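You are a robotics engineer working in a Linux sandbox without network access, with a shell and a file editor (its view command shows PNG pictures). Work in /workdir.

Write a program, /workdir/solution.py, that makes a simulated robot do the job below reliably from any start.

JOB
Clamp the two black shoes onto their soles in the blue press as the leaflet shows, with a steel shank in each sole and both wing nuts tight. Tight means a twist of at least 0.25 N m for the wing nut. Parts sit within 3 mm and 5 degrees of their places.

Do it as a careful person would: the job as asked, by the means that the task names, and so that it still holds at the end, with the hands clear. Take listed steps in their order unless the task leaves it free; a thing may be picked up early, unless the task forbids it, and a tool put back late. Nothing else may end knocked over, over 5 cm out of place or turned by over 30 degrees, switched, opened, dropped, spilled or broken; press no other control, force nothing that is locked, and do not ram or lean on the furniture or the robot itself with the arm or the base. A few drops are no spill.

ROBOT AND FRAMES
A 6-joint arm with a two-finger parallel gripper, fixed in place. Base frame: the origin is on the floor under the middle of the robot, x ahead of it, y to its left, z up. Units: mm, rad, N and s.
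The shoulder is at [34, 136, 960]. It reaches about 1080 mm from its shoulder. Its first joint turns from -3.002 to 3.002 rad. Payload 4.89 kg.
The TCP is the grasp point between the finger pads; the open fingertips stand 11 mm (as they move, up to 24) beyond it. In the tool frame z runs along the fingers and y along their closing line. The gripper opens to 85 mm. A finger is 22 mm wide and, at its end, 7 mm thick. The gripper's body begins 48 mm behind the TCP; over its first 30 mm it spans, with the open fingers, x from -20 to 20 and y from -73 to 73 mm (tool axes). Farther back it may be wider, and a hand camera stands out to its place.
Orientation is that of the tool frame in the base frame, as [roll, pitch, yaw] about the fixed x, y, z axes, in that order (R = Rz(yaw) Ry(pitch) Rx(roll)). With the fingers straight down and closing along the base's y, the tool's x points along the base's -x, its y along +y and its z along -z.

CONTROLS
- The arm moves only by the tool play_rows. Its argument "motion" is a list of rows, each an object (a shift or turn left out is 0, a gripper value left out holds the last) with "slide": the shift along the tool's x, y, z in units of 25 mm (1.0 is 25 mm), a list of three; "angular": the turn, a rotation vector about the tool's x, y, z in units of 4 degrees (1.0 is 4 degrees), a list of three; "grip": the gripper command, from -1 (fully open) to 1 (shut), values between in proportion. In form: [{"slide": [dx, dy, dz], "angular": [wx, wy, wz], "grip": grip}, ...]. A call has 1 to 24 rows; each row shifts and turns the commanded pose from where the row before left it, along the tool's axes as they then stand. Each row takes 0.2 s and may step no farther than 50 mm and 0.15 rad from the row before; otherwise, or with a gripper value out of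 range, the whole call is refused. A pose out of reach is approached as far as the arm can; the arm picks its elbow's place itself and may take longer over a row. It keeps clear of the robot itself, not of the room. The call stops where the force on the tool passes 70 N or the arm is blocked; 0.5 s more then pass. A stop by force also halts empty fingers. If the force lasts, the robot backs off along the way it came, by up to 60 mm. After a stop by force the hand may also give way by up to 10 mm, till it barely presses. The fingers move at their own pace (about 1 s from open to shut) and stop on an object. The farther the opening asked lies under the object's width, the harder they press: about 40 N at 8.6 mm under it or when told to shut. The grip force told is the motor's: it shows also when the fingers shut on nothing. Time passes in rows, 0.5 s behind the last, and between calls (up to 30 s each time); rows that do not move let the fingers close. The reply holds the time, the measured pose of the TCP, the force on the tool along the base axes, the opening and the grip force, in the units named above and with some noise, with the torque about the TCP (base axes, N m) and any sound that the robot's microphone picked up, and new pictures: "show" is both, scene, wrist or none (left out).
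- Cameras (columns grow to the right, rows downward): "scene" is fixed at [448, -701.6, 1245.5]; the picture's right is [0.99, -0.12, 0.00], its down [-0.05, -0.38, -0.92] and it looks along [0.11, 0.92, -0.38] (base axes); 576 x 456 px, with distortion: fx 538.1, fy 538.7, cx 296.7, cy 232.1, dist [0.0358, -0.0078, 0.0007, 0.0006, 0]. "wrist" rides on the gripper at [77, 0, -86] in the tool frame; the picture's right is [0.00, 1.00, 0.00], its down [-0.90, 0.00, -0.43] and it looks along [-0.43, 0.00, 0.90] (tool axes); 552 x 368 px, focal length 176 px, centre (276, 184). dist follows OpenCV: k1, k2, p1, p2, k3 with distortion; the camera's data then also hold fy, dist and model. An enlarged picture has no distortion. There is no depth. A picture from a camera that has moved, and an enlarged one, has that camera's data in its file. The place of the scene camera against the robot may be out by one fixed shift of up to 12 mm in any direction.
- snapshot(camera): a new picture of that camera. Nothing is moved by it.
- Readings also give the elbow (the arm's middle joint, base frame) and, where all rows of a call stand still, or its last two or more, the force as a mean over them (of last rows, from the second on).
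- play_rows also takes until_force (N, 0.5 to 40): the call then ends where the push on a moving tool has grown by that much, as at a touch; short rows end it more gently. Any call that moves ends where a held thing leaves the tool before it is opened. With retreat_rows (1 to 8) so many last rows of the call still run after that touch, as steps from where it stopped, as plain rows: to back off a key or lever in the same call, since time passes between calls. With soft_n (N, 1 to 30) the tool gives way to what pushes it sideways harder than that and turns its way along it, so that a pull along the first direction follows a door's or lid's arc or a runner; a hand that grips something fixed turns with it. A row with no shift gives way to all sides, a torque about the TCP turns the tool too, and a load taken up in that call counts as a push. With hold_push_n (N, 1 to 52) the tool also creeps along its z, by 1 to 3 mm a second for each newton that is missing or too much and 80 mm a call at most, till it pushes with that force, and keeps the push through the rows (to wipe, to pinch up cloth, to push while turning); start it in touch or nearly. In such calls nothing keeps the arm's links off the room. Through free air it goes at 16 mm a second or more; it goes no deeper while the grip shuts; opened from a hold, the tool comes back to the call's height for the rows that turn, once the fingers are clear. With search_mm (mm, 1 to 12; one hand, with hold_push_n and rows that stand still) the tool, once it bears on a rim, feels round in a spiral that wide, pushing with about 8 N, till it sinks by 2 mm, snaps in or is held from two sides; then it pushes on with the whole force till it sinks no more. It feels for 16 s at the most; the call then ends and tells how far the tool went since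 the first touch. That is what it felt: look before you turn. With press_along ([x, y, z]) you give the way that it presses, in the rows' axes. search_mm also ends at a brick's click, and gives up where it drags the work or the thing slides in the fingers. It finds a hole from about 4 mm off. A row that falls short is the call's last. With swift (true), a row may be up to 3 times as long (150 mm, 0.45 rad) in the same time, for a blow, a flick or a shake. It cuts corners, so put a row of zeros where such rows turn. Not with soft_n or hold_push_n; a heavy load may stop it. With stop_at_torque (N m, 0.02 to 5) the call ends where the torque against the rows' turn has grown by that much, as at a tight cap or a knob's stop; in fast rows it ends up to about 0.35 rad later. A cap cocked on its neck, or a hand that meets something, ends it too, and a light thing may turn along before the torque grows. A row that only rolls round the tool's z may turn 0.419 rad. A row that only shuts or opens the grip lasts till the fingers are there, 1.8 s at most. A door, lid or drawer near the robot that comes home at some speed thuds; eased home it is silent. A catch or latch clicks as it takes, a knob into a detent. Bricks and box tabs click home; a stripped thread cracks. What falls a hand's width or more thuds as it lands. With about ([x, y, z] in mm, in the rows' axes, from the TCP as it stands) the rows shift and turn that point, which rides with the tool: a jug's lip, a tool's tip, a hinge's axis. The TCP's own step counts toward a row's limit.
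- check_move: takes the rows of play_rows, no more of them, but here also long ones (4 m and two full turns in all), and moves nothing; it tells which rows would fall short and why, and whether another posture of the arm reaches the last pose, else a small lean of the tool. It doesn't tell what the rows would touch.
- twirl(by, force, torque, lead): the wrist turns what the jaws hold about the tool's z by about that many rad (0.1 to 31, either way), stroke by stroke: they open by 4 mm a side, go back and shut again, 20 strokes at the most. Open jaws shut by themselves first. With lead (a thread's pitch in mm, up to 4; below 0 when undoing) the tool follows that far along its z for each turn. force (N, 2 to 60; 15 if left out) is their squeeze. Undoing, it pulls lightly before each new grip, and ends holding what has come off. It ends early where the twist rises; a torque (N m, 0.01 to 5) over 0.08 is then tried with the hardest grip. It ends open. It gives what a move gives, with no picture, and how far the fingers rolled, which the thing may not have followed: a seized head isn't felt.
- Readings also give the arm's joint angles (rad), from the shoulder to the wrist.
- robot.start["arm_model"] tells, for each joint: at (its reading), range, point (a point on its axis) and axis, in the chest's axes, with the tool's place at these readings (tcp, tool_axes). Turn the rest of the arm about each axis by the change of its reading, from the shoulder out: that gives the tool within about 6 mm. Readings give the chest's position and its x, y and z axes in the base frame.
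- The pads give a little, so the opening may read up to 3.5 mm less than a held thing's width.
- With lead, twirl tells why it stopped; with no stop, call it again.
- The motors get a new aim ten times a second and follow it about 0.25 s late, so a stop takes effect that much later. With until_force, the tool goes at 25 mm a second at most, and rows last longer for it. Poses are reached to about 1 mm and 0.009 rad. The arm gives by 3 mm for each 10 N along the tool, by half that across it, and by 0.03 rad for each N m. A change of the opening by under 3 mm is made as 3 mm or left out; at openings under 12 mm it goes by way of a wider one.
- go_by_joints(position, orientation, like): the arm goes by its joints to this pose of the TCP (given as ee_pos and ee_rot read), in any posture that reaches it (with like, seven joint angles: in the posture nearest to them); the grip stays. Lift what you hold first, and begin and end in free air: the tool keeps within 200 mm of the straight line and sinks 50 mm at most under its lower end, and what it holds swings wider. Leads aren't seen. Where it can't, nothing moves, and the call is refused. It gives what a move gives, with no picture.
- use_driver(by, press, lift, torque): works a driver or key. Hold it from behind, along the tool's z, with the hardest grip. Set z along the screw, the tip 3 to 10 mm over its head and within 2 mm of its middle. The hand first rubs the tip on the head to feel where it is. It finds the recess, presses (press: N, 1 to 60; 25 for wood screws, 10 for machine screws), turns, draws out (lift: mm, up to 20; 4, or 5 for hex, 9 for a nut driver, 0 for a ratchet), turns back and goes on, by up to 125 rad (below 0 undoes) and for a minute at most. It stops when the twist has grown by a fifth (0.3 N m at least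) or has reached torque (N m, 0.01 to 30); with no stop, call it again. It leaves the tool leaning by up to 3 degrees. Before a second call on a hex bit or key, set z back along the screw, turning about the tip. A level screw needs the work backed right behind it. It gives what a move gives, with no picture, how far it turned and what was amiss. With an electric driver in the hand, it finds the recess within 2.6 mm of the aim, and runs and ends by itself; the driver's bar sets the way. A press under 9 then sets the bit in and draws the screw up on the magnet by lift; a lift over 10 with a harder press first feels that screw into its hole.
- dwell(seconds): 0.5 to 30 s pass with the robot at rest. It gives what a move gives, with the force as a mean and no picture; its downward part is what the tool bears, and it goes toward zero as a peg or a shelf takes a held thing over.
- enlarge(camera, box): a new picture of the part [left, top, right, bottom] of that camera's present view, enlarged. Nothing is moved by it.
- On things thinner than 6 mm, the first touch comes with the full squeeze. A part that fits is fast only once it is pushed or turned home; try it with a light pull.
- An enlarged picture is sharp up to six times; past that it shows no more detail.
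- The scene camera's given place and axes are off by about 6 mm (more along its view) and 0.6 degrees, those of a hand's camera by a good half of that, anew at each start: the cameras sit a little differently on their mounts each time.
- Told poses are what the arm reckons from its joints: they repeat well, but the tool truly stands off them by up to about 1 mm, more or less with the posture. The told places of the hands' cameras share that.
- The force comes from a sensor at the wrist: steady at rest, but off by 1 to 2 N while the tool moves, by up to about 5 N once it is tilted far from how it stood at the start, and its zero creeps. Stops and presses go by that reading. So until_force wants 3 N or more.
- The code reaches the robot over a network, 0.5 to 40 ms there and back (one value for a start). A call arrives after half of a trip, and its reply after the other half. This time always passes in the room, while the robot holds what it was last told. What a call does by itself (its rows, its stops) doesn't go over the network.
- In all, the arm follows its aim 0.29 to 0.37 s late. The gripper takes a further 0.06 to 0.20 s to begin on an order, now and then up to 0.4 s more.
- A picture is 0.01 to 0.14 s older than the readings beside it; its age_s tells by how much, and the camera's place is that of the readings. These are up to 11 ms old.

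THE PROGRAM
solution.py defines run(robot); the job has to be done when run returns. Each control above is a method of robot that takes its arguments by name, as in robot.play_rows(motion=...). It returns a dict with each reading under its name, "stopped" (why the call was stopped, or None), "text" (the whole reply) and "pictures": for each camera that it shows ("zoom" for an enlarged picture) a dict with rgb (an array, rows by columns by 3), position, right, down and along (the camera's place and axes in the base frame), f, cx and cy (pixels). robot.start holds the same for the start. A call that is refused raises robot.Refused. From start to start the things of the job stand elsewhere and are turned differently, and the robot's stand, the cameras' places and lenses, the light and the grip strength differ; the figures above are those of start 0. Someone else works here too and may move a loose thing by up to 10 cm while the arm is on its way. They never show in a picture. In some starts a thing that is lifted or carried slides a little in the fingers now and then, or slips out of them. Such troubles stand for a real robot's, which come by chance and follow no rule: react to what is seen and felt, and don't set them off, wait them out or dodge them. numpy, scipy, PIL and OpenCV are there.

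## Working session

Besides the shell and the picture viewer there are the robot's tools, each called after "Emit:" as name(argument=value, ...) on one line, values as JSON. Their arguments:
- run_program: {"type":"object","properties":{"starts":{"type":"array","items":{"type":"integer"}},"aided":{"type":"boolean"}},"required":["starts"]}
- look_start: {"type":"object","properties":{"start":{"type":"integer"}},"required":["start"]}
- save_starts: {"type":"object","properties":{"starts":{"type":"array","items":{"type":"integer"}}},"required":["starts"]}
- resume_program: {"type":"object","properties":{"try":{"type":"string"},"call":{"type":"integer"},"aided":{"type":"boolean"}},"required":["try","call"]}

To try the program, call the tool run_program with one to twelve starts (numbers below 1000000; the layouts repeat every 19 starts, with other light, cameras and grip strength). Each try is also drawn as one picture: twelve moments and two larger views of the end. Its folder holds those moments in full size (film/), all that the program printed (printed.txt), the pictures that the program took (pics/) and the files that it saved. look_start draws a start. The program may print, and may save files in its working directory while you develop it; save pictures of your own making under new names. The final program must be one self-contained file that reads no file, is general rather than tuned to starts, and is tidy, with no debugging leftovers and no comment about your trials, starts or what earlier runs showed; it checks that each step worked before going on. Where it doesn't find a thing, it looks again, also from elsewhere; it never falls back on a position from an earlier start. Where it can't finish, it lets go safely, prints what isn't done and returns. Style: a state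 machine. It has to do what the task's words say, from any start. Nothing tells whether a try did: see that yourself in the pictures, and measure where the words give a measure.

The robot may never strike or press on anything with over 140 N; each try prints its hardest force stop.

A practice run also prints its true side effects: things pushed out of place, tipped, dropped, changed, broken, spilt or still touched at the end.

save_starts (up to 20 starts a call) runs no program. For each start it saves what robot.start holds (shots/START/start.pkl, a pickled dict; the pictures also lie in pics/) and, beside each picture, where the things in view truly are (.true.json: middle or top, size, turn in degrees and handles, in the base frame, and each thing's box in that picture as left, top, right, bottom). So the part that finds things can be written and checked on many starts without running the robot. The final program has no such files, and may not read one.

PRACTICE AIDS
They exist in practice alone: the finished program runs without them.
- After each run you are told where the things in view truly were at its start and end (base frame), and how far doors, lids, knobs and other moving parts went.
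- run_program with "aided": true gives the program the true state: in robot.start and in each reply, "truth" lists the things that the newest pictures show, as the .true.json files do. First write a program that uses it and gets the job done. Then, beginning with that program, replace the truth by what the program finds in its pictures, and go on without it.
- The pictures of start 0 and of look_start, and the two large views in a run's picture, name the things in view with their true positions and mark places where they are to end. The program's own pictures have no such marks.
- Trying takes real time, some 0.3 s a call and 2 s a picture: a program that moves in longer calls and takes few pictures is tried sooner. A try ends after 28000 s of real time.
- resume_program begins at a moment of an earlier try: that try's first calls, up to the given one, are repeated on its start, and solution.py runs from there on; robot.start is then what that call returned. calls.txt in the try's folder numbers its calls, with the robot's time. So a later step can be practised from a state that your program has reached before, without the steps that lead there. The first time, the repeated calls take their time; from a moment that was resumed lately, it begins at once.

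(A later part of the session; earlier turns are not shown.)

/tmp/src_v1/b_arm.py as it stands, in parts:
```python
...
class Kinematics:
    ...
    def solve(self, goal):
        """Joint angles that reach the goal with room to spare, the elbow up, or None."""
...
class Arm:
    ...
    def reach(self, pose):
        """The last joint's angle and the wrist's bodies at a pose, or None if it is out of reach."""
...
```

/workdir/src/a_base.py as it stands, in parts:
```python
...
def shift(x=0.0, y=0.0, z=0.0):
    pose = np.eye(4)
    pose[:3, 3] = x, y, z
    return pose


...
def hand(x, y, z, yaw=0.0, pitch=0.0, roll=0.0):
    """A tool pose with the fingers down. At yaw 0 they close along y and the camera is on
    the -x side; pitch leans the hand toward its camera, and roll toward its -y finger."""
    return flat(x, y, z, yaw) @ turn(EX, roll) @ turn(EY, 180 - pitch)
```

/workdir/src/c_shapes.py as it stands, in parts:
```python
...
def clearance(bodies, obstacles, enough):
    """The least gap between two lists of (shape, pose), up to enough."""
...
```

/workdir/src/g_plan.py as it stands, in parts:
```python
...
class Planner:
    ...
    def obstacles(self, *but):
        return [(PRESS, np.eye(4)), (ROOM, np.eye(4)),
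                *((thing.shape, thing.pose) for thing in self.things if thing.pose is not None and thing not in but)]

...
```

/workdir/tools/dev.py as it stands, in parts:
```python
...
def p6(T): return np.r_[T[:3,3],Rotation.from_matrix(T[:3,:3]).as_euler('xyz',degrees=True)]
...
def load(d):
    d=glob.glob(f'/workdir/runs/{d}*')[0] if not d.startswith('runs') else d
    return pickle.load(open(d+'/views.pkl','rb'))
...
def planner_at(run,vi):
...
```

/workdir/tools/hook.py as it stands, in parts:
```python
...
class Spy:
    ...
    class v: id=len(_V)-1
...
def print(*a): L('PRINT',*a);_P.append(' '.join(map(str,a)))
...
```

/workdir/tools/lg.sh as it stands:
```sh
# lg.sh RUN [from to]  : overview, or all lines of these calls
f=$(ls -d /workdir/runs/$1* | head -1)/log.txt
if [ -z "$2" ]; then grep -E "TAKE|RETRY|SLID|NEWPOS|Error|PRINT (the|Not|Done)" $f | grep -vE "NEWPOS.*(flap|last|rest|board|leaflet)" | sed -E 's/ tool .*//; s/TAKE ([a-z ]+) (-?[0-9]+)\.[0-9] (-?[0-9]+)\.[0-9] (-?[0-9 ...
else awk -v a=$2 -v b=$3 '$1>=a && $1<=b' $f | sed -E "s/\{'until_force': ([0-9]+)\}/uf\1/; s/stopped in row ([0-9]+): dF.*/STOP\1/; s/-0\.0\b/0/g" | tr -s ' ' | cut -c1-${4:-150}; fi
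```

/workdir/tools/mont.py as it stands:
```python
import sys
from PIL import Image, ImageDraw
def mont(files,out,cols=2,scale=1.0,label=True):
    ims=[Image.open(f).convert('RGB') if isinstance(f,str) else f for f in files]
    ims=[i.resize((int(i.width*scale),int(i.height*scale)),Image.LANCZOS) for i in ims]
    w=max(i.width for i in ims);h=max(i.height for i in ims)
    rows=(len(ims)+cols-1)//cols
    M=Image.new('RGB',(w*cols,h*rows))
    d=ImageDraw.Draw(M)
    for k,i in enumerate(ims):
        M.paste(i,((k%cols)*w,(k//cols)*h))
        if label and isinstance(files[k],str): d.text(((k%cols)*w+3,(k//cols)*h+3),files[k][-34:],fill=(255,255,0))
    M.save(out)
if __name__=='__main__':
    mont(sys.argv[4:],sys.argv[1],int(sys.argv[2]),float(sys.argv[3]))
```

```bash
cd /workdir && cat > /tmp/a.py <<'E'
exec(open('/workdir/tools/dev.py').read())
V,F=load('026_start98')
print([(i,v['call']) for i,v in enumerate(V) if v['call']>380])
j=planner_at('026_start98',87);pl=j.planner;a=j.arm
obs=pl.obstacles()
for T in (hand(102.7,-408.7,55.1,-89.8,55.2),hand(112.2,-398.9,68.5,-90.6,54.8),a.aim,shift(z=40)@a.aim,shift(z=80)@a.aim,shift(x=-40)@a.aim):
    q=a.kinematics.solve(a.frame@T);r=a.reach(T)
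    print(p6(T)[:3],q)
    if r: print('   ',[(p6(p)[:3].round(),round(clearance([(s,p)],obs,50),1)) for s,p in r[1]])
E
python3 /tmp/a.py; grep -n "" runs/026_start98/calls.txt | sed -n '388,396p' | cut -c1-250; ls runs/026_start98 runs/026_start98/film
```

```text
[(86, 383), (87, 395), (88, 398), (89, 401), (90, 404), (91, 407), (92, 410), (93, 413), (94, 416)]
[ 102.7 -408.7   55.1] [0.18 0.93 0.   1.73 3.34 2.31 0.69]
    [(array([ 103., -409.,   55.]), np.float64(27.1)), (array([ -79., -240.,  234.]), 50), (array([ -34., -271.,  130.]), 50), (array([  38., -166.,  130.]), np.float64(15.9))]
[ 112.2 -398.9   68.5] [0.21 0.9  0.   1.72 3.26 2.33 0.74]
    [(array([ 112., -399.,   68.]), np.float64(21.6)), (array([ -72., -232.,  249.]), 50), (array([ -22., -264.,  148.]), 50), (array([  47., -158.,  148.]), np.float64(16.3))]
[ 112.59 -370.31   89.94] [0.24 0.83 0.   1.77 3.23 2.35 0.77]
    [(array([ 113., -370.,   90.]), np.float64(21.2)), (array([ -74., -209.,  271.]), 50), (array([ -22., -240.,  171.]), 50), (array([  43., -131.,  171.]), np.float64(2.1))]
[ 112.59 -370.31  129.94] [0.24 0.75 0.   1.77 3.16 2.35 0.77]
    [(array([ 113., -370.,  130.]), np.float64(34.4)), (array([ -81., -205.,  306.]), 50), (array([ -22., -240.,  210.]), 50), (array([  43., -131.,  210.]), np.float64(7.8))]
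[ 112.59 -370.31  169.94] [0.24 0.68 0.   1.77 3.08 2.35 0.77]
    [(array([ 113., -370.,  170.]), np.float64(45.1)), (array([ -87., -201.,  341.]), 50), (array([ -22., -240.,  250.]), 50), (array([  43., -131.,  250.]), np.float64(47.4))]
[  72.59 -370.31   89.94] [0.21 0.79 0.   1.88 3.33 2.33 0.73]
    [(array([  73., -370.,   90.]), np.float64(46.0)), (array([-108., -207.,  274.]), 50), (array([ -64., -236.,  169.]), 50), (array([   6., -129.,  169.]), np.float64(-27.6))]
388:388 635.3 s play_rows
389:389 637.0 s play_rows
390:390 638.5 s play_rows
391:391 640.1 s play_rows
392:392 641.4 s play_rows
393:393 643.2 s play_rows
394:394 644.5 s play_rows
395:395 644.5 s enlarge
396:396 646.3 s play_rows
runs/026_start98:
calls.txt
film
film.png
log.txt
pics
printed.txt
solution.py
views.pkl

runs/026_start98/film:
00_0s.png
01_25s.png
02_50s.png
03_106s.png
04_131s.png
05_169s.png
06_224s.png
07_283s.png
08_351s.png
09_442s.png
10_553s.png
11_670s.png
```

```bash
cd /workdir && bash tools/lg.sh 026_start100 636 720 190
```

```text
636 play 68.9 -176.4 24.9 -0.1 0.3 30.4 w 18.7 ff 24.8 F [-0.8 -0. -0.6] M [-0.04, -0.1, 0.03] 
639 #173 held 0.59 0.2 [-0.6 0 0.6 0.0 -0.1 -0.1] wing nut v [145] 68.2 -176.3 29.9 0.0 0 53.0 s=0.57 | err [-0.6 -0.2 -1. ] 0 tilt 0
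639 == PLACE cpu 115 -19.8 116.2 149.0 0.0 0.0 112.5 tool -19.8 116.2 174.4 0.0 0 90.0
642 #174 held 0.66 0.4 [-0.3 0.0 0.2 0 0.5 0.1] wing nut v [146] -19.9 116.2 183.4 0.1 0.2 112.5 s=0.62 | err [-0.2 -1. -0.5] 0.5 tilt 0
643 play uf10 -19.8 116.9 186.2 -0.1 0.5 89.9 w 18.7 ff 24.4 F [-0.6 0.1 -0.8] M [-0.01, -0.12, -0.02] 
646 #175 held 0.65 0.3 [-0.4 0.0 0.3 -0.1 0.3 0] wing nut v [147] -19.7 116.2 157.3 -0.2 -0.5 112.5 s=0.62 | err [ 0. -1.2 -0.6] 0.5 tilt 0
647 play uf7 -19.9 116.4 173.6 -0.1 -0.1 89.9 w 18.7 ff 24.8 F [-2.2 -0.9 5.1] M [0, 0.01, 0.01] 
647 == THREAD cpu 116 
648 play {'hold_push_n': 5, 'stop_at_torque': 0.3} -19.9 115.7 172.8 0.2 0.2 -89.7 w 18.7 ff 24.6 F [0.2 2.2 5.5] M [0, 0.03, 0.04] 
649 play uf5 -19.9 115.7 172.8 0.2 0.3 -89.9 w 18.7 ff 24.6 F [ 2.5 2.3 -2.3] M [0.05, -0.06, 0.03] 
650 play uf3 -19.9 115.7 172.8 0.2 0.3 -89.9 w 18.7 ff 24.4 F [ 2.4 2.5 -2.8] M [0.01, -0.08, 0.02] 
651 play -19.8 115.8 172.8 0.1 0.2 -89.9 w 58.0 ff 0.2 F [-0.2 -0. -0.6] M [-0.03, -0.04, 0.0] 
654 play -19.8 114.9 176.4 0 0.2 90.3 w 18.7 ff 24.7 F [ 0.5 -0.3 -0.8] M [0.03, -0.11, -0.01] 
655 play {'hold_push_n': 5, 'stop_at_torque': 0.3} -19.8 117.2 175.6 -0.3 0.2 -90.0 w 18.7 ff 25.0 F [-1.1 3.1 5.9] M [0.04, -0.1, 0.06] 
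656 play uf5 -19.8 117.2 175.6 -0.2 0.3 -90.0 w 18.7 ff 24.5 F [ 2.5 2.5 -0.5] M [-0.03, -0.16, 0.03] 
657 play uf3 -19.8 117.2 175.6 -0.2 0.3 -90.0 w 18.7 ff 25.0 F [ 2.6 2.5 -0.6] M [-0.03, -0.13, 0.04] 
658 play -20.4 116.5 176.5 -0.5 -0.1 -90.0 w 58.0 ff 0.0 F [ 0.1 0.1 -0.9] M [-0.04, -0.04, 0.02] 
661 play -19.8 115.1 175.4 -0.1 0.2 89.9 w 18.7 ff 24.6 F [-0.4 -0.3 -0.7] M [0.02, -0.01, 0.02] 
662 NEWPOS wing nut [-19.8 117.3 157.6] -67 0
662 play {'hold_push_n': 5, 'stop_at_torque': 0.3} -19.8 117.3 174.4 0.0 -0.2 -89.7 w 18.7 ff 25.2 F [0.4 1.5 4.8] M [0.01, -0.13, 0.05] 
663 play uf5 -19.8 117.3 174.5 0.0 -0.2 -89.7 w 18.7 ff 25.0 F [ 2. 2. -1.3] M [0.05, -0.22, 0.03] 
664 play uf3 -19.8 117.3 174.5 0.0 -0.2 -89.7 w 18.7 ff 24.7 F [ 2. 2.1 -1. ] M [0.04, -0.2, 0.03] 
665 play -20.3 116.4 175.4 0.0 -0.2 -89.7 w 58.0 ff 0.0 F [-0.1 0.5 -1.4] M [-0.04, -0.11, 0.02] 
668 play -19.8 115.2 174.1 0 -0.1 89.9 w 18.7 ff 24.7 F [ 0.1 0.2 -0.6] M [-0.07, -0.1, 0.01] 
669 play {'hold_push_n': 5, 'stop_at_torque': 0.3} -20.0 117.0 173.2 0.1 -0.3 -89.6 w 18.7 ff 24.6 F [-1.1 -0.6 6.2] M [0.04, -0.02, 0.05] 
670 play uf5 -20.0 117.0 173.2 0 -0.3 -89.6 w 18.7 ff 25.6 F [-0.3 -0.6 -3.6] M [0.04, -0.1, 0.02] 
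671 play uf3 -20.0 117.0 173.2 0 -0.3 -89.6 w 18.7 ff 24.8 F [-0.8 -0.4 -3.8] M [0.01, -0.11, 0.02] 
672 play -19.9 117.0 174.1 0 -0.3 -89.6 w 58.0 ff 0.0 F [-0.4 -0.6 -1.2] M [0.06, -0.04, 0.01] 
675 play -19.8 116.0 174.1 0.1 -0.3 90.6 w 18.7 ff 25.1 F [-1.4 -0.2 -0.9] M [0.04, 0.05, 0.01] 
675 RETRY the wing nut does not take the thread
675 PRINT THREAD: the wing nut does not take the thread
675 == RECOVER cpu 116 
677 play -19.8 116.0 174.1 0.1 -0.3 90.6 w 29.2 ff 0.1 F [-0.6 -0.1 -1. ] M [-0.01, -0.01, 0.0] 
678 == CHECK cpu 116 
682 play 20.3 -14.2 226.5 -0.1 -0.1 0.2 w 85.1 ff 0.0 F [-0.7 0.1 -0.8] M [-0.04, -0.15, 0.01] 
684 #176 polish wing nut v [149] -19.9 116.5 145.6 0 -0.2 113.6 s=0.57 | err [-0.1 -0.8 -1.3] 0.6 tilt 0
684 #177 settle wing nut v [149] -19.9 116.4 145.7 0 0 113.5 s=0.57 | err [-0.1 -0.8 -1.3] 0.5 tilt 0
684 == CHOOSE cpu 117 
684 == FETCH cpu 117 
684 TAKE wing nut -19.9 116.4 145.7 0 0 113.5 tool -19.9 116.4 171.0 0.0 0 91.0 w 18.7 cpu 117
687 #179 settle wing nut v [150] -19.9 116.2 144.6 0 0 113.7 s=0.64 | err [-0.1 -1.1 -2.3] 0.7 tilt 0
688 play -20.0 115.6 241.2 -0.2 0.1 91.0 w 31.1 ff 0.1 F [-0.5 -0.5 -0.9] M [0.05, -0.05, -0.01] 
689 play uf10 -19.8 116.1 194.7 -0.1 0.1 91.0 w 31.1 ff 0.0 F [-0.1 0.1 -0.4] M [-0.04, -0.01, 0.03] 
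691 #180 settle wing nut v [151] -19.9 115.6 146.4 0 0 113.5 s=0.61 | err [-0.1 -1.7 -0.5] 0.5 tilt 0
692 play uf6 -20.0 115.5 171.6 -0.1 0.1 91.0 w 31.1 ff 0.2 F [-0.7 0.1 -0.3] M [-0.03, -0.13, 0.04] 
694 #181 settle wing nut v [152] -19.8 115.4 146.9 0 0.0 113.5 s=0.60 | err [-0.1 -1.8 -0. ] 0.5 tilt 0
695 play -19.8 115.5 171.8 -0.2 0.1 91.0 w 18.7 ff 25.4 F [-0.1 0.1 -0.4] M [-0.03, -0.11, 0.03] 
696 play -19.8 115.5 202.3 -0.1 0.0 91.0 w 0.0 ff 18.2 F [-0.2 -0.4 -1. ] M [0.01, -0.06, 0.01] stopped in row 4: the held thing left the tool; the commanded pose is now the measured one
696 RETRY the arm stopped: stopped in row 4: the held thing left the tool; the commanded pose is now the measured one
696 PRINT FETCH: the arm stopped: stopped in row 4: the held thing left the tool; the c
696 == RECOVER cpu 118 
697 RETRY the wing nut has slipped out of the fingers
697 PRINT RECOVER: the wing nut has slipped out of the fingers
697 == RECOVER cpu 118 
698 == SEARCH cpu 118 
700 play -19.4 45.6 259.6 0.2 0.0 -0.2 w 85.1 ff 0.1 F [-0.3 0.1 -0.7] M [-0.01, -0.04, -0.01] 
705 #181 search wing nut v [154] None s=0.00 
705 == CHOOSE cpu 120 
705 == SURVEY cpu 120 
```

```bash
cd /workdir && bash tools/lg.sh 026_start99 176 215 170; echo; bash tools/lg.sh 026_start103; bash tools/lg.sh 026_start105
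```

```text
176 #55 settle shoe v [40] 59.8 364.6 0 0.0 0 -1.8 s=0.78 | err [-0.1 0.8 0.4] 0.3 tilt 0
177 play 86.7 366.7 97.9 0.7 28.2 -1.0 w 67.2 ff 0.1 F [-0.1 0. 1.3] M [0.01, -0.06, 0.02] 
178 play uf10 66.4 366.8 58.6 0.3 27.9 -1.1 w 67.2 ff 0.0 F [0.4 0.3 1.7] M [-0.01, -0.03, 0.04] 
180 #56 settle shoe v [41] 59.9 364.5 0 0 0 -1.8 s=0.79 | err [-0. 0.7 0.4] 0.2 tilt 0
181 play uf6 54.6 367.1 36.2 0.3 27.9 -1.1 w 67.2 ff 0.0 F [-0.1 0.2 1.6] M [0, -0.08, 0.04] 
183 #57 settle shoe v [42] 59.9 364.5 0.0 0.0 0 -1.9 s=0.79 | err [0. 0.6 0.4] 0.2 tilt 0
184 play 54.7 367.1 36.3 0.1 28.0 -1.2 w 55.6 ff 21.7 F [-0.3 0.2 1.4] M [0.01, -0.05, 0.03] 
187 #58 held 0.82 1.0 [-0.2 0.0 -0.5 -0.1 -0.7 0] shoe v [43] 59.7 364.9 29.5 -0.1 0 -2.0 s=0.80 | err [ 0.6 0.3 -0.1] 0.1 tilt 0
187 == PLACE cpu 68 -0.4 49.4 28.1 0.0 0.0 -0.4 tool -5.7 52.1 64.4 0 28.0 0.1
188 play 47.5 331.8 133.7 0.0 28.0 -1.4 w 3.6 ff 1.6 F [-0.1 0.1 0.8] M [-0.01, -0.03, 0.02] stopped in row 5: the held thing left the tool; the commanded pose is now the
188 RETRY the arm stopped: stopped in row 5: the held thing left the tool; the commanded pose is now the measured one
188 PRINT PLACE: the arm stopped: stopped in row 5: the held thing left the tool; the c
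188 == RECOVER cpu 69 
189 RETRY the shoe has slipped out of the fingers
189 PRINT RECOVER: the shoe has slipped out of the fingers
189 == RECOVER cpu 69 
190 == SEARCH cpu 69 
192 play 52.4 258.9 260.2 -0.2 0.1 0.1 w 84.8 ff 0.0 F [ 0. 0. -0.2] M [0, -0.01, 0.0] 
197 #59 search shoe v [45] 62.6 364.1 0.9 0.5 0.3 -0.4 s=0.83 | err [-0.6 0.6 1.3] 0.6 tilt 0
197 == CHOOSE cpu 70 
197 == FETCH cpu 70 
197 TAKE shoe 62.6 364.1 0.9 0.5 0.3 -0.4 tool 57.5 366.4 37.3 0.6 28.3 0.4 w 53 cpu 70
200 #61 settle shoe v [46] 63.2 363.3 0.2 0.0 0 -0.5 s=0.78 | err [-0.2 0.2 0.6] 0.6 tilt 0
201 play 90.6 366.0 98.6 0.6 28.1 0.4 w 66.8 ff 0.2 F [-0.3 0.4 1. ] M [-0.03, -0.07, 0.04] 
202 play uf10 69.8 366.3 58.7 -0.2 28.0 0 w 66.8 ff 0.0 F [-0.1 0.4 1.2] M [-0.04, -0.06, 0.06] 
204 #62 settle shoe v [47] 63.3 363.3 0.0 0 0 -0.5 s=0.79 | err [-0.1 0.2 0.4] 0.5 tilt 0
205 play uf6 58.1 366.1 36.4 -0.2 28.1 0 w 66.8 ff 0.1 F [-0.1 0.1 1.2] M [0.01, -0.06, 0.04] 
207 #63 settle shoe v [48] 63.3 363.3 0.0 0 0 -0.6 s=0.80 | err [-0.1 0.2 0.4] 0.5 tilt 0
208 play 57.7 366.4 36.6 -0.2 28.1 0.0 w 55.6 ff 21.5 F [ 0.3 -0.2 1.2] M [-0.12, -0.16, 0.05] 
211 #64 held 0.81 0.7 [0.4 0.0 0.0 0 -0.5 0] shoe v [49] 64.2 363.7 29.9 0 -0.1 -0.7 s=0.73 | err [0.7 0.5 0.2] 0.4 tilt 0
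211 == PLACE cpu 71 -0.4 49.4 28.1 0.0 0.0 -0.4 tool -5.7 52.1 64.4 0 28.0 0.1
214 #65 SLID 0.82 0.7 [0.4 0.0 0.0 0.1 -0.7 0] shoe v [50] -1.6 49.5 64.4 0.0 -0.7 -0.5 s=0.72 | err [1.2 0.2 0.8] 0.5 tilt 0
215 play uf10 -6.3 52.4 78.4 -0.1 28.8 0.1 w 55.6 ff 21.6 F [ 0.1 -0.2 -1.8] M [0.04, -0.04, 0.03] 

 34 TAKE wing nut 44 258 6; 51 #22 SLID 0.62 1.0 [-0.3 -0.1 1.3 -0.1 -3.1 0.4] wing nut s=0.52 | err [-0.1 -1. -2.2] -0.3 tilt 3; 69 TAKE sole 71 268 0; 86 #31 SLID 0.78 1.0 [-0.3 -0.2 0.0 -0.9 0.2 0.5] sole s=0.66 | err [-1. -0.4 -0.9] 0.9 tilt 0;102 TAKE sole 65 -257 0;141 TAKE shank -98 -258 19;177 TAKE shank -106 398 18;194 #58 SLID 0.92 2.9 [-0.8 -0.3 0.8 -0.0 2.8 -0.3] shank s=0.51 | err [ 0.3 -1. -2.1] -0.5 tilt 3;209 TAKE shoe 55 368 0;241 TAKE shoe 70 -368 0;253 RETRY the arm stopped: stopped in row 4: the held thing left the tool;266 RETRY the shoe is not where it should be;273 TAKE shoe 71 -366 -0;290 #83 SLID 0.78 5.5 [-4.9 0.4 0.5 -1.0 -1.1 0.0] shoe s=0.42 | err [-0.6 -1.1 -0.5] -0.4 tilt 1;306 TAKE saddle 191 477 12;325 #92 SLID 0.72 2.9 [0.9 -0.3 2.5 -0.1 -2.0 -0.2] saddle s=0.61 | err [-2.2 -3.4 -1.9] 1.5 tilt 45;346 TAKE saddle 37 -446 36;364 RETRY the arm stopped: stopped in row 12: the held thing left the tool;365 RETRY the saddle has slipped out of the fingers;373 TAKE saddle 11 -273 12;389 RETRY the arm stopped: stopped in row 11: the held thing left the tool;390 RETRY the saddle has slipped out of the fingers;398 TAKE saddle 15 341 12;416 #116 SLID 0.71 2.8 [0.8 -0.2 2.5 -0.1 -2.0 -0.2] saddle s=0.61 | err [-2.1 -2.7 -2.5] 1.3 tilt 45;434 TAKE saddle 36 -447 36;471 TAKE saddle 130 -514 12;511 TAKE saddle 25 449 36;555 TAKE beam -9 181 8;572 #158 SLID 0.86 13.0 [0.8 0.4 2.0 -0.0 4.0 -0.7] beam s=0.43 | err [-1.2 -0.7 -0.9] -0.1 tilt 4;587 TAKE washer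 -111 314 19;618 TAKE washer -98 -342 19;653 TAKE wing nut -42 -167 0;687 TAKE wing nut 79 -179 0;702 RETRY the arm stopped: stopped in row 4: the held thing left the tool;703 RETRY the wing nut has slipped out of the fingers;711 TAKE wing nut 88 -204 5;714 RETRY the wing nut is not where it should be;792 PRINT Not done: the left wing nut is not in place;
 34 TAKE wing nut 25 266 6; 52 #22 SLID 0.60 1.9 [-0.8 -0.5 3.0 -0.1 -2.5 -0.5] wing nut s=0.30 | err [-0.1 0.4 -1.7] 0.1 tilt 3; 70 TAKE sole 64 257 1; 84 #30 SLID 0.77 0.9 [-0.8 -0.1 0.4 -0.5 0.0 0.2] sole s=0.69 | err [-0.3 0.3 0.1] 0.3 tilt 0;105 TAKE sole 65 -257 0;144 TAKE shank -114 -264 18;178 TAKE shank -99 390 18;195 #58 SLID 0.91 3.1 [-0.7 0.1 1.2 0.0 2.7 0.1] shank s=0.50 | err [-0.4 0.2 -1. ] 0.2 tilt 3;221 TAKE shoe 64 367 0;246 #70 SLID 0.59 1.0 [-0.4 -0.6 0.6 0.0 0.3 0.8] shoe s=0.47 | err [ 0.4 1.2 -0.1] 0.1 tilt 1;266 TAKE saddle 83 -475 17;304 TAKE shoe 83 -363 0;318 #87 SLID 0.57 15.1 [-0.7 -0.2 1.9 0.2 9.4 0.8] shoe s=0.29 | err [-0.1 0.6 1.6] -0.2 tilt 10;322 #88 SLID 0.52 20.7 [-0.4 -1.9 0.8 0.9 8.0 2.1] shoe s=0.33 | err [-0.8 -2.6 6.2] -1.8 tilt 12;322 RETRY the shoe has swung round in the fingers;335 RETRY the shoe is not where it should be;342 TAKE shoe 84 -362 -0;356 #96 SLID 0.56 16.1 [-0.7 -0.7 2.0 0.5 9.5 3.1] shoe s=0.38 | err [0.1 0.9 1.4] 0.6 tilt 10;357 RETRY the arm stopped: stopped in row 9: the held thing left the tool;358 RETRY the shoe has slipped out of the fingers;366 TAKE shoe 49 -322 -1;399 TAKE saddle 80 280 11;417 #112 SLID 0.66 7.2 [1.1 -0.4 8.9 -0.1 -2.0 -0.3] saddle s=0.32 | err [-1.2 -2. -1.1] 1.4 tilt 45;436 TAKE saddle 48 497 11;450 #120 SLID 0.61 1.6 [-1.0 -0.0 2.8 0.3 -3.1 0.4] saddle s=0.50 | err [-0.1 1.2 -1.9] -0.4 tilt 90;478 RETRY the saddle is not where it should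 be;485 TAKE saddle 42 448 36;522 TAKE saddle 36 -449 35;558 TAKE beam -5 175 9;596 TAKE washer -99 306 19;629 TAKE washer -118 -348 19;664 TAKE wing nut -0 -179 -0;709 NEWPOS wing nut [-19.7 116.2 157.1] -67 0;729 NEWPOS wing nut [-19.7 116.2 154.1] -67 0;749 NEWPOS wing nut [-19.7 116.2 151.1] -66 0;758 TAKE wing nut -93 -179 0;808 NEWPOS wing nut [ -18.8 -116.4 157.1] 113 0;814 RETRY the wing nut does not take the thread;823 TAKE wing nut -19 -116 145;835 RETRY the arm stopped: stopped in row 4: the held thing left the tool;836 RETRY the wing nut has slipped out of the fingers;909 PRINT Not done: the right wing nut is not in place;
```

```bash
cd /workdir && cat src/e_vision.py
```

```text
# ---------------------------------------------------------------- seeing

OPPONENT = np.array([[0.33, 0.33, 0.33], [0.7, -0.7, 0.0], [0.35, 0.35, -0.7]], np.float32)


def sample(image, pixels, smooth=cv2.INTER_LINEAR):
    """The image's values at an array of pixel positions; zero outside."""
    pixels = np.asarray(pixels, np.float32)
    grid = np.clip(pixels.reshape(-1, pixels.shape[-2], 2), -99, 9999)
    return cv2.remap(image, grid, None, smooth).reshape(pixels.shape[:-1] + image.shape[2:])


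def edge_field(rgb, blur):
    """The squared colour gradient, as a vector at twice the gradient's angle."""
    colour = cv2.GaussianBlur(rgb @ OPPONENT.T, (0, 0), blur)
    gx = cv2.Scharr(colour, -1, 1, 0, scale=1 / 32)
    gy = cv2.Scharr(colour, -1, 0, 1, scale=1 / 32)
    return np.dstack([(gx * gx - gy * gy).sum(axis=2), (2 * gx * gy).sum(axis=2)])


def faint_level(rgb):
    """The squared gradient at which an edge counts half."""
    return (1.2 + 0.018 * cv2.GaussianBlur(rgb.mean(axis=2), (0, 0), 3)) ** 2


def tint_of(levels):
    return levels[..., :2] - levels[..., 1:]


def doubled(normals):
    x, y = normals[..., 0], normals[..., 1]
    return np.stack([x * x - y * y, 2 * x * y], axis=-1)


def told_pose(picture):
    pose = shift(*picture["position"])
    axes = np.c_[picture["right"], picture["down"], picture["along"]]
    pose[:3, :3] = Rotation.from_matrix(axes).as_matrix()
    return pose


class View:
    """A picture with its camera's pose, and the things that may hide others in it."""

    def __init__(self, picture, pose, white=(0.0, 0.0), blockers=()):
        self.rgb = np.asarray(picture["rgb"], np.float32)
        self.size = np.array(self.rgb.shape[1::-1])
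        self.focal = picture["f"]
        self.centre = np.array([picture["cx"], picture["cy"]]) - 0.5
        self.pose, self.white, self.blockers = pose, np.array(white), blockers
        self.levels = np.log(cv2.GaussianBlur(self.rgb, (0, 0), 0.8) + 6)
        self.likeness, self.plan, self.hits = map(functools.cache, (self.likeness, self.plan, self.hits))
        self.field = edge_field(self.rgb, 0.6)
        self.faint = faint_level(self.rgb)

    @property
    def eye(self):
        return self.pose[:3, 3]

    def likeness(self, tints, grown=1):
        """For each pixel, from 0 to 1, how well it fits one of the colours, with sheen and glare."""
        best = np.full(self.faint.shape, 0.0 if tints else 1.0, np.float32)
        sheens = [0.72 * np.array(tint) for tint in tints if max(tint) > 0.5]
        for tint in [*tints, *sheens]:
            red, green = self.white + tint
            expected = np.minimum(self.levels[..., 2:] + np.float32([red + green, green, 0]), np.log(259))
            error = tint_of(self.levels - expected) / ([0.04, 0.06] + 0.1 * np.abs(tint))
            best = np.maximum(best, np.exp(-0.5 * np.sum(error ** 2, axis=2)), dtype=np.float32)
        return cv2.dilate(np.minimum(1.5 * best, 1), np.ones((grown, grown)))

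    def plan(self, cell):
        """The part of the bench that lies well in view."""
        corners = self.on_level(rectangle(0, self.size[0], 0, self.size[1]), 0)[:, :2]
        low = np.max([corners.min(axis=0), self.eye[:2] - [360, 230], [BENCH_FRONT - 10, -680]], axis=0)
        high = np.min([corners.max(axis=0), self.eye[:2] + [360, 230], [BENCH_BACK, BENCH_SIDE]], axis=0)
        return Plan(self, low, np.maximum(high, low + 50), cell)

    def hits(self, kind):
        """Rough scores and poses for things of that kind."""
        plan, likeness = self.plan(kind.cell), self.likeness(kind.shape.tints)
        return [(score * (0.4 + 0.6 * sample(likeness, self.project(apply(pose, kind.shape.skin))).mean()), pose)
                for posture in kind.postures for score, pose in plan.candidates(kind.shape, posture, kind.period)[:20]]

    def colour_match(self, shape, pose, others):
        """How well each point of the thing's skin that shows has its colours."""
        skin = apply(pose, shape.skin)
        return sample(self.likeness(shape.tints), self.project(skin))[self.shows(skin, others)]

    def pixels(self, local):
        return local[..., :2] / np.maximum(local[..., 2:], 1) * self.focal + self.centre

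    def project(self, points):
        return self.pixels(apply(inv(self.pose), points))

    def on_level(self, pixels, z):
        rays = np.c_[(pixels - self.centre) / self.focal, np.ones(len(pixels))] @ self.pose[:3, :3].T
        return self.eye + rays * (z - self.eye[2]) / np.minimum(rays[:, 2:], -0.2)

    def shows(self, points, others=()):
        pixels = self.project(points)
        shown = np.all((pixels > 3) & (pixels < self.size - 4), axis=1)
        rays = unit(points - self.eye)
        for shape, pose in [*self.blockers, *others]:
            back, toward = inv(pose), apply(pose, shape.ball[0]) - self.eye
            near = shown & (toward @ toward - (rays @ toward) ** 2 < shape.ball[1] ** 2)
            if shape.hiding and near.any():
                shown[near] = ~shape.hides(apply(back, self.eye), apply(back, points[near]), -0.3)
        return shown

    def edges_of(self, shape, pose, others=()):
        edges, outline = shape.seen_from(apply(inv(pose), self.eye))
        shown = self.shows(apply(pose, edges[:, 0]), others)
        return edges[shown], outline[shown]

    def trace(self, edges, in_camera):
        """Where the edges lie in the picture, and their normals there."""
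        pixels = self.pixels(apply(in_camera, edges[:, 0]))
        tangents = unit(self.pixels(apply(in_camera, edges[:, 0] + edges[:, 1])) - pixels)
        return pixels, tangents[:, ::-1] * [1, -1]

    def crossings(self, pixels, normals, reach, tints=()):
        """Offsets along the normals at which the picture has edges, their strengths, and
        from 0 to 1 how credible each is as an edge of a thing of these colours."""
        steps = np.arange(-np.ceil(reach) - 1, np.ceil(reach) + 1.1, 0.5)
        spots = pixels[:, None] + steps[:, None] * normals[:, None]
        power = np.maximum(np.einsum("nkj,nj->nk", sample(self.field, spots, cv2.INTER_CUBIC), doubled(normals)), 0)
        before, here, after = power[:, :-2], power[:, 1:-1], power[:, 2:]
        offsets = steps[1:-1] + 0.25 * np.clip((after - before) / (2 * here - before - after + 1e-6), -1, 1)
        peaks = here * (here > before) * (here >= after) / np.maximum(sample(self.faint, pixels), 1)[:, None]
        credit = peaks / (1 + peaks) * (0.3 + 0.7 * sample(self.likeness(tints, 5), spots[:, 1:-1]))
        best = np.argsort(-peaks * credit, axis=1)[:, :4]
        return [np.take_along_axis(values, best, 1) for values in (offsets, np.sqrt(peaks), credit)]


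def match_edges(sights, place, spread, reach, start=None, tints=()):
    """Finds the parameters at which model edges lie on the pictures' edges.

    sights is a list of (view, edges); place(parameters) gives the model's pose in each view's
    camera; spread is the expected size of each parameter, and reach how far (mm) to look.
    Returns the parameters and, for each view, how well each edge point is borne out."""
    spread = np.asarray(spread, float)
    free = np.flatnonzero(spread)
    values = np.zeros(len(spread)) if start is None else np.array(start, float)
    support = []
    for share in (1, 0.7, 0.5, 0.3, 0.15, 0, 0):
        poses = place(values)
        varied = [place(values + 1e-3 * spread * (np.arange(len(spread)) == k)) for k in free]
        blocks = []
        for index, (view, edges) in enumerate(sights):
            pixels, normals = view.trace(edges, poses[index])
            scale = view.focal / max(np.linalg.norm(apply(poses[index], edges[:, 0].mean(axis=0))), 1)
            width = max(0.8, 0.25 * scale, min(0.5 * reach * scale * share, 20))
            slopes = [np.sum((view.pixels(apply(v[index], edges[:, 0])) - pixels) * normals, axis=1)
                      for v in varied]
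            offsets, strengths, credit = view.crossings(pixels, normals, 2.5 * width, tints)
            blocks.append((1e3 * np.array(slopes).T / width, offsets / width, strengths, credit))
        slopes, offsets, strengths, credit = map(np.concatenate, zip(*blocks))
        appeal = credit * np.sqrt(strengths)
        step = np.zeros(len(free))
        for _ in range(4):
            weights = appeal * np.exp(-0.5 * (offsets - (slopes @ step)[:, None]) ** 2)
            weights /= weights.sum(axis=1, keepdims=True) + 0.3
            weights *= min(1.0, 40.0 * len(sights) / len(weights))
            normal = (slopes.T * weights.sum(axis=1)) @ slopes + 0.25 * np.eye(len(free))
            pull = slopes.T @ (weights * offsets).sum(axis=1) - 0.25 * values[free] / spread[free]
            step = np.linalg.solve(normal, pull)
        values[free] += step * spread[free]
        near = np.exp(-0.25 * (offsets - (slopes @ step)[:, None]) ** 2)
        borne = (near * credit).max(axis=1)
        support = np.split(borne, np.cumsum([len(edges) for _, edges in sights])[:-1])
    return values, support


def rarity(normals):
    """Weights under which a long thing's few end points count about as much as its sides."""
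    leverage = np.sum(normals @ np.linalg.inv(normals.T @ normals + 4 * np.eye(2)) * normals, axis=1) ** 0.8
    return leverage / leverage.mean()


def spread_of(xy, z, tilt, yaw):
    return np.r_[xy, xy, z, np.radians([tilt, tilt, yaw])]


def align(shape, pose, views, spread, reach, others=(), frame=None, start=None):
    """Refines a pose in the views. Returns it with a score from 0 to 1.

    The spread holds along and about the axes of the frame: by default the bench's, at the thing."""
    frame = shift(*pose[:3, 3]) if frame is None else frame
    in_frame = inv(frame) @ pose
    delta, score = np.zeros(6) if start is None else start, 0.0

    def moved(values):
        return frame @ shift(*values[:3]) @ spin(values[3:]) @ in_frame

    for distance in (reach, min(reach, 1.0)):
        sights = [(view, *view.edges_of(shape, moved(delta), others)) for view in views]
        sights = [sight for sight in sights if len(sight[1]) >= 12]
        if not sights:
            return pose, 0.0
        cameras = [inv(view.pose) for view, _, _ in sights]
        delta, support = match_edges([sight[:2] for sight in sights], lambda values: cameras @ moved(values),
                                     spread, distance, delta, shape.tints)
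        weights = np.concatenate([rarity(view.trace(edges, camera @ moved(delta))[1]) * np.where(outline, 1.0, 0.5)
                                  for camera, (view, edges, outline) in zip(cameras, sights)])
        score = np.concatenate(support) @ weights / (weights.sum() + 3)
    return moved(delta), score


class Plan:
    """A view redrawn as if taken straight down, for finding things anywhere in it.

    For each of a set of edge directions it holds how strong such an edge is near each cell."""

    DIRECTIONS, TILE = 12, 40

    def __init__(self, view, low, high, cell):
        self.view, self.cell, self.low = view, cell, np.array(low, float)
        xs, ys = (np.arange(a, b, cell / 2) for a, b in zip(low, high))
        points = np.dstack([*np.meshgrid(xs, ys), np.zeros((len(ys), len(xs)))])
        pixels = view.project(points)
        rgb = sample(cv2.GaussianBlur(view.rgb, (0, 0), 0.2 * cell * view.focal / view.eye[2]), pixels)
        inside = np.all((pixels > 1) & (pixels < view.size - 2), axis=2).astype(np.uint8)
        field = edge_field(rgb, 0.6) * cv2.erode(inside, np.ones((5, 5)))[..., None]
        power = np.linalg.norm(field, axis=2) + 1e-6
        strength = power / (power + 2 * faint_level(rgb) + 0.5 * cv2.blur(power, (13, 13)))
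        maps = []
        for angle in np.arange(self.DIRECTIONS) * 2 * np.pi / self.DIRECTIONS:
            agreement = np.maximum(field @ np.float32([np.cos(angle), np.sin(angle)]) / power, 0) ** 4
            near = cv2.GaussianBlur(cv2.dilate(strength * agreement, np.ones((3, 3))), (0, 0), 0.9)
            maps.append((255 * near[::2, ::2]).astype(np.uint8))
        self.border = int(260 / cell)
        maps = np.pad(maps, ((0, 0), *[(self.border, self.border + self.TILE)] * 2))
        self.windows = np.lib.stride_tricks.sliding_window_view(maps, (self.TILE, self.TILE), (1, 2))
        self.tiles = [(x, y) for y in range(0, len(ys) // 2, self.TILE) for x in range(0, len(xs) // 2, self.TILE)
                      if inside[2 * y:2 * (y + self.TILE), 2 * x:2 * (x + self.TILE)].mean() > 0.1]

    def candidates(self, shape, posture, period):
        """Scores and poses at which the shape, lying in that posture, may be."""
        edges = shape.edges @ posture[:3, :3].T
        edges[:, 0] += posture[:3, 3]
        order = np.random.default_rng(0).permutation(len(edges))
        edges, creased = edges[order], shape.creased[order]
        radius = np.linalg.norm(edges[:, 0, :2], axis=1).max()
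        yaws = np.arange(0, max(period, 1), np.degrees(1.8 * self.cell / radius))
        turns = Rotation.from_euler("z", yaws[:, None], degrees=True).as_matrix()
        eye = self.view.eye
        shrink = 1 - np.median(edges[creased, 0, 2]) / eye[2]
        found = []
        for tile in self.tiles:
            middle = self.low + (np.array(tile) + self.TILE // 2) * self.cell
            origin = np.r_[eye[:2] + (middle - eye[:2]) * shrink, 0]
            eyes = (eye - origin) @ turns
            facing = [eyes @ edges[:, k].T > np.sum(edges[:, k] * edges[:, 0], axis=1) for k in (2, 3)]
            shown = (facing[0] != facing[1]) | (facing[0] & creased)
            picked = np.argsort(~shown, axis=1, kind="stable")[:, :min(96, shown.sum(axis=1).min())]
            ends = [(edges[picked, 0] + k * edges[picked, 1]) @ turns.transpose(0, 2, 1) + origin - eye
                    for k in (0, 1)]
            start, end = (eye[:2] - rays[..., :2] * eye[2] / rays[..., 2:] for rays in ends)
            angles = np.arctan2(*(end - start).transpose(2, 0, 1)) * -1
            direction = np.round(angles * self.DIRECTIONS / np.pi).astype(int) % self.DIRECTIONS
            cells = np.round((start - self.low) / self.cell).astype(int) + self.border - self.TILE // 2
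            cells = np.clip(cells, 0, np.array(self.windows.shape[2:0:-1]) - 1)
            scores = self.windows[direction, cells[..., 1], cells[..., 0]].sum(axis=1, dtype=np.uint16)
            best = scores.max(axis=0)
            peaks = np.argwhere(best == cv2.dilate(best, np.ones((5, 5))))
            for y, x in peaks[np.argsort(best[tuple(peaks.T)])[-4:]]:
                place = origin[:2] + (np.array([x, y]) - self.TILE // 2) * self.cell * shrink
                found.append((best[y, x] / 255 / picked.shape[1],
                              flat(*place, 0, yaws[scores[:, y, x].argmax()]) @ posture))
        return sorted(found, key=lambda hit: -hit[0])


def find_press(view, low, high):
    """The press's pose on a bench top near the level 0, and its score."""
    hits = Plan(view, low, high, 4).candidates(PRESS, np.eye(4), 360)
    fits = [align(PRESS, pose, [view], spread_of(10, 10, 0.01, 4), 10) for _, pose in hits[:5]]
    return max(fits, key=lambda fit: fit[1], default=(None, 0.0))


def calibrate(pictures, tools, mount, press):
    """Fits the camera's pose on the tool and the press's pose to pictures of the press and
    the open fingers, taken at these tool poses. Returns both and the worst picture's score."""
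    count = len(pictures)
    views = [View(picture, tool @ mount) for picture, tool in zip(pictures, tools)]
    sights = [(view, view.edges_of(PRESS, press)[0]) for view in views]
    sights += [(view, finger_edges()) for view in views]
    spread = np.r_[spread_of(4, 4, 0.4, 0.4), spread_of(10, 10, 0, 2), [0.3] * 3 * count]

    def place(values):
        camera = nudged(mount, values[:6])
        slack = values[12:].reshape(count, 3)
        return [inv(shift(*off) @ tool @ camera) @ nudged(press, values[6:12])
                for off, tool in zip(slack, tools)] + [inv(camera)] * count

    values = None
    for used, reach in ((count, 16), (count, 4), (2 * count, 5), (2 * count, 1)):
        values, support = match_edges(sights[:used], place, spread, reach, values)
    return nudged(mount, values[:6]), nudged(press, values[6:12]), min(np.mean(s) for s in support)
```

```bash
cd /workdir && bash tools/lg.sh 026_start103 698 745 170; echo; bash tools/lg.sh 026_start103 252 273 150; bash tools/lg.sh 026_start103 362 373 150;  bash tools/lg.sh 026_start103 388 398 150
```

```text
698 play 79.4 -180.3 24.3 0.2 -0.2 22.5 w 18.9 ff 39.5 F [0.5 0.3 1. ] M [-0.05, -0.02, -0.01] 
701 #193 held 0.66 0.2 [-0.6 0 0.8 0.0 -0.3 0.1] wing nut v [160] 79.3 -180.1 29.5 0 0 180.0 s=0.65 | err [-0.8 -0.9 -0.5] -0.2 tilt 0
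701 == PLACE cpu 134 -19.8 116.2 149.0 0.0 0.0 -67.5 tool -19.8 116.2 174.4 0.0 0 135.0
702 play 70.0 -151.8 127.5 0.2 -0.2 33.3 w 0.0 ff 30.1 F [0.4 0.1 0.1] M [-0.01, -0.03, -0.03] stopped in row 4: the held thing left the tool; the commanded pose is now t
702 RETRY the arm stopped: stopped in row 4: the held thing left the tool; the commanded pose is now the measured one
702 PRINT PLACE: the arm stopped: stopped in row 4: the held thing left the tool; the c
702 == RECOVER cpu 135 
703 RETRY the wing nut has slipped out of the fingers
703 PRINT RECOVER: the wing nut has slipped out of the fingers
703 == RECOVER cpu 135 
704 == SEARCH cpu 135 
706 play 70.0 -221.5 260.1 -0.2 -0.1 0.2 w 84.7 ff 0.1 F [0.5 0.2 0.5] M [-0.08, -0.01, -0.04] 
711 #194 search wing nut v [162] 88.9 -204.5 5.6 -0.4 -0.1 37.5 s=0.51 | err [-3.4 2.4 7.7] -1.7 tilt 126
711 == CHOOSE cpu 137 
711 == FETCH cpu 138 
711 TAKE wing nut 88.9 -204.5 5.6 -0.4 -0.1 37.5 tool 88.8 -204.4 31.0 -0.3 -0.2 15.0 w 18.7 cpu 138
714 #195 polish wing nut v [163] 86.0 -205.2 12.6 -1.4 -5.0 38.8 s=0.34 | err [-7.1 1.2 14.6] -0.3 tilt 126
714 #196 settle wing nut v [163] 86.0 -205.2 12.6 -1.3 -4.9 38.8 s=0.33 | err [-7.1 1.2 14.6] -0.4 tilt 126
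714 RETRY the wing nut is not where it should be
714 PRINT FETCH: the wing nut is not where it should be
714 == RECOVER cpu 138 
715 == SEARCH cpu 138 
721 #197 search wing nut v [165] 89.7 -204.1 5.4 6.3 -4.5 39.1 s=0.48 | err [-2.4 1.3 7.4] 0 tilt 126
721 == CHOOSE cpu 139 
721 == SURVEY cpu 139 
742 #198 search wing nut v [172] 89.5 -206.0 4.2 -10.6 7.2 32.1 s=0.48 | err [-2.7 3.2 6. ] -7.1 tilt 126
742 == SEARCH cpu 143 

252 play 65.5 -370.7 35.0 0.3 27.9 -1.8 w 55.5 ff 38.6 F [0.3 1. 1.5] M [-0.19, -0.28, 0.11] 
253 play 65.1 -370.7 64.6 0.3 27.9 -1.8 w 42.5 ff 13.3 F [0.4 0.7 1.2] M [-0.22, -0.13, 0] stopped in row 4: the held thing left the tool; the command
253 RETRY the arm stopped: stopped in row 4: the held thing left the tool; the commanded pose is now the measured one
253 PRINT FETCH: the arm stopped: stopped in row 4: the held thing left the tool; the c
253 == RECOVER cpu 80 
256 play uf10 65.5 -370.6 64.6 0.3 27.9 -1.9 w 42.5 ff 39.4 F [ 0.6 1. -1.1] M [-0.17, -0.11, 0.03] STOP3
257 play 65.3 -370.6 64.5 0.3 28.0 -1.9 w 57.0 ff 0.2 F [0. 0.8 0.7] M [-0.11, -0.14, 0.01] 
258 play 65.3 -370.6 64.5 0.3 28.0 -1.9 w 67.7 ff 0.1 F [0. 0.8 1.2] M [-0.13, -0.11, 0.02] 
260 == CHECK cpu 80 
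264 play 99.6 -238.0 130.8 0.1 0.1 0.1 w 85.1 ff 0.0 F [0.1 0.2 0.3] M [0.01, -0.01, -0.03] 
266 #75 polish shoe v [59] 67.8 -364.6 20.3 1.1 -0.5 0.0 s=0.30 | err [-4.7 1.1 20.2] 1.9 tilt 0
266 #76 settle shoe v [59] 68.0 -364.0 20.1 2.6 -0.8 -0.5 s=0.30 | err [-4.6 0.8 20. ] 1.3 tilt 0
266 RETRY the shoe is not where it should be
266 PRINT CHECK: the shoe is not where it should be
266 == RECOVER cpu 81 
267 == SEARCH cpu 81 
273 #77 search shoe v [61] 71.0 -366.9 -0.9 0.2 0.0 -1.4 s=0.81 | err [-1.1 -0.6 -1. ] 0.4 tilt 0
273 == CHOOSE cpu 82 
273 == FETCH cpu 82 
273 TAKE shoe 71.0 -366.9 -0.9 0.2 0.0 -1.4 tool 65.6 -369.6 35.4 0.2 28.0 -1.8 w 53 cpu 82
363 #103 held 0.92 0.6 [0.2 0 0.4 -0.1 -0.5 0] saddle v [82] 36.8 -446.9 66.2 0.0 0 -0.6 s=0.90 | err [-1. -1. -1.2] 0.3 tilt 0
363 == PLACE cpu 91 -1.1 50.3 88.4 0.0 0.0 0.0 tool 12.9 50.3 128.7 0.0 0 0.0
364 NEWPOS right hardware board [-102.6 -324.7 12.6] -88 0
364 play 34.2 -224.1 185.4 0 0.1 -0.5 w 0.0 ff 30.8 F [ 0.4 -0.3 0.4] M [0.04, 0.01, -0.01] stopped in row 12: the held thing left the tool; the comma
364 RETRY the arm stopped: stopped in row 12: the held thing left the tool; the commanded pose is now the measured one
364 PRINT PLACE: the arm stopped: stopped in row 12: the held thing left the tool; the 
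364 == RECOVER cpu 91 
365 RETRY the saddle has slipped out of the fingers
365 PRINT RECOVER: the saddle has slipped out of the fingers
365 == RECOVER cpu 91 
366 == SEARCH cpu 91 
368 play 20.3 -294.4 260.0 0.0 0.1 -0.1 w 85.1 ff 0.0 F [ 0.1 0.5 -0.1] M [-0.13, 0.02, -0.03] 
373 #104 search saddle v [84] 11.3 -273.6 12.8 -89.0 -0.2 -4.7 s=0.76 | err [-1.3 -0.7 0.2] 0.2 tilt 90
373 == CHOOSE cpu 95 
373 == FETCH cpu 96 
373 TAKE saddle 11.3 -273.6 12.8 -89.0 -0.2 -4.7 tool 27.0 -252.0 30.7 1.0 -0.2 -4.7 w 15.8 cpu 96
389 play 48.9 419.1 144.8 43.8 -0.3 -0.1 w 0.0 ff 32.1 F [-0. 0.3 0.8] M [-0.13, -0.16, 0.08] stopped in row 11: the held thing left the tool; the com
389 RETRY the arm stopped: stopped in row 11: the held thing left the tool; the commanded pose is now the measured one
389 PRINT PLACE: the arm stopped: stopped in row 11: the held thing left the tool; the 
389 == RECOVER cpu 98 
390 RETRY the saddle has slipped out of the fingers
390 PRINT RECOVER: the saddle has slipped out of the fingers
390 == RECOVER cpu 98 
391 == SEARCH cpu 98 
393 play 34.5 320.2 260.9 0.1 0 0.1 w 85.1 ff 0.1 F [0.2 0.7 0. ] M [-0.15, -0.04, -0.03] 
398 #110 search saddle v [90] 15.0 341.3 12.9 90.9 -0.3 -34.6 s=0.81 | err [-0.1 -1.2 0.3] 0.2 tilt 90
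398 == CHOOSE cpu 102 
398 == FETCH cpu 103 
398 TAKE saddle 15.0 341.3 12.9 90.9 -0.3 -34.6 tool 13.1 314.1 30.0 0.9 -0.3 -34.6 w 15.8 cpu 103
```

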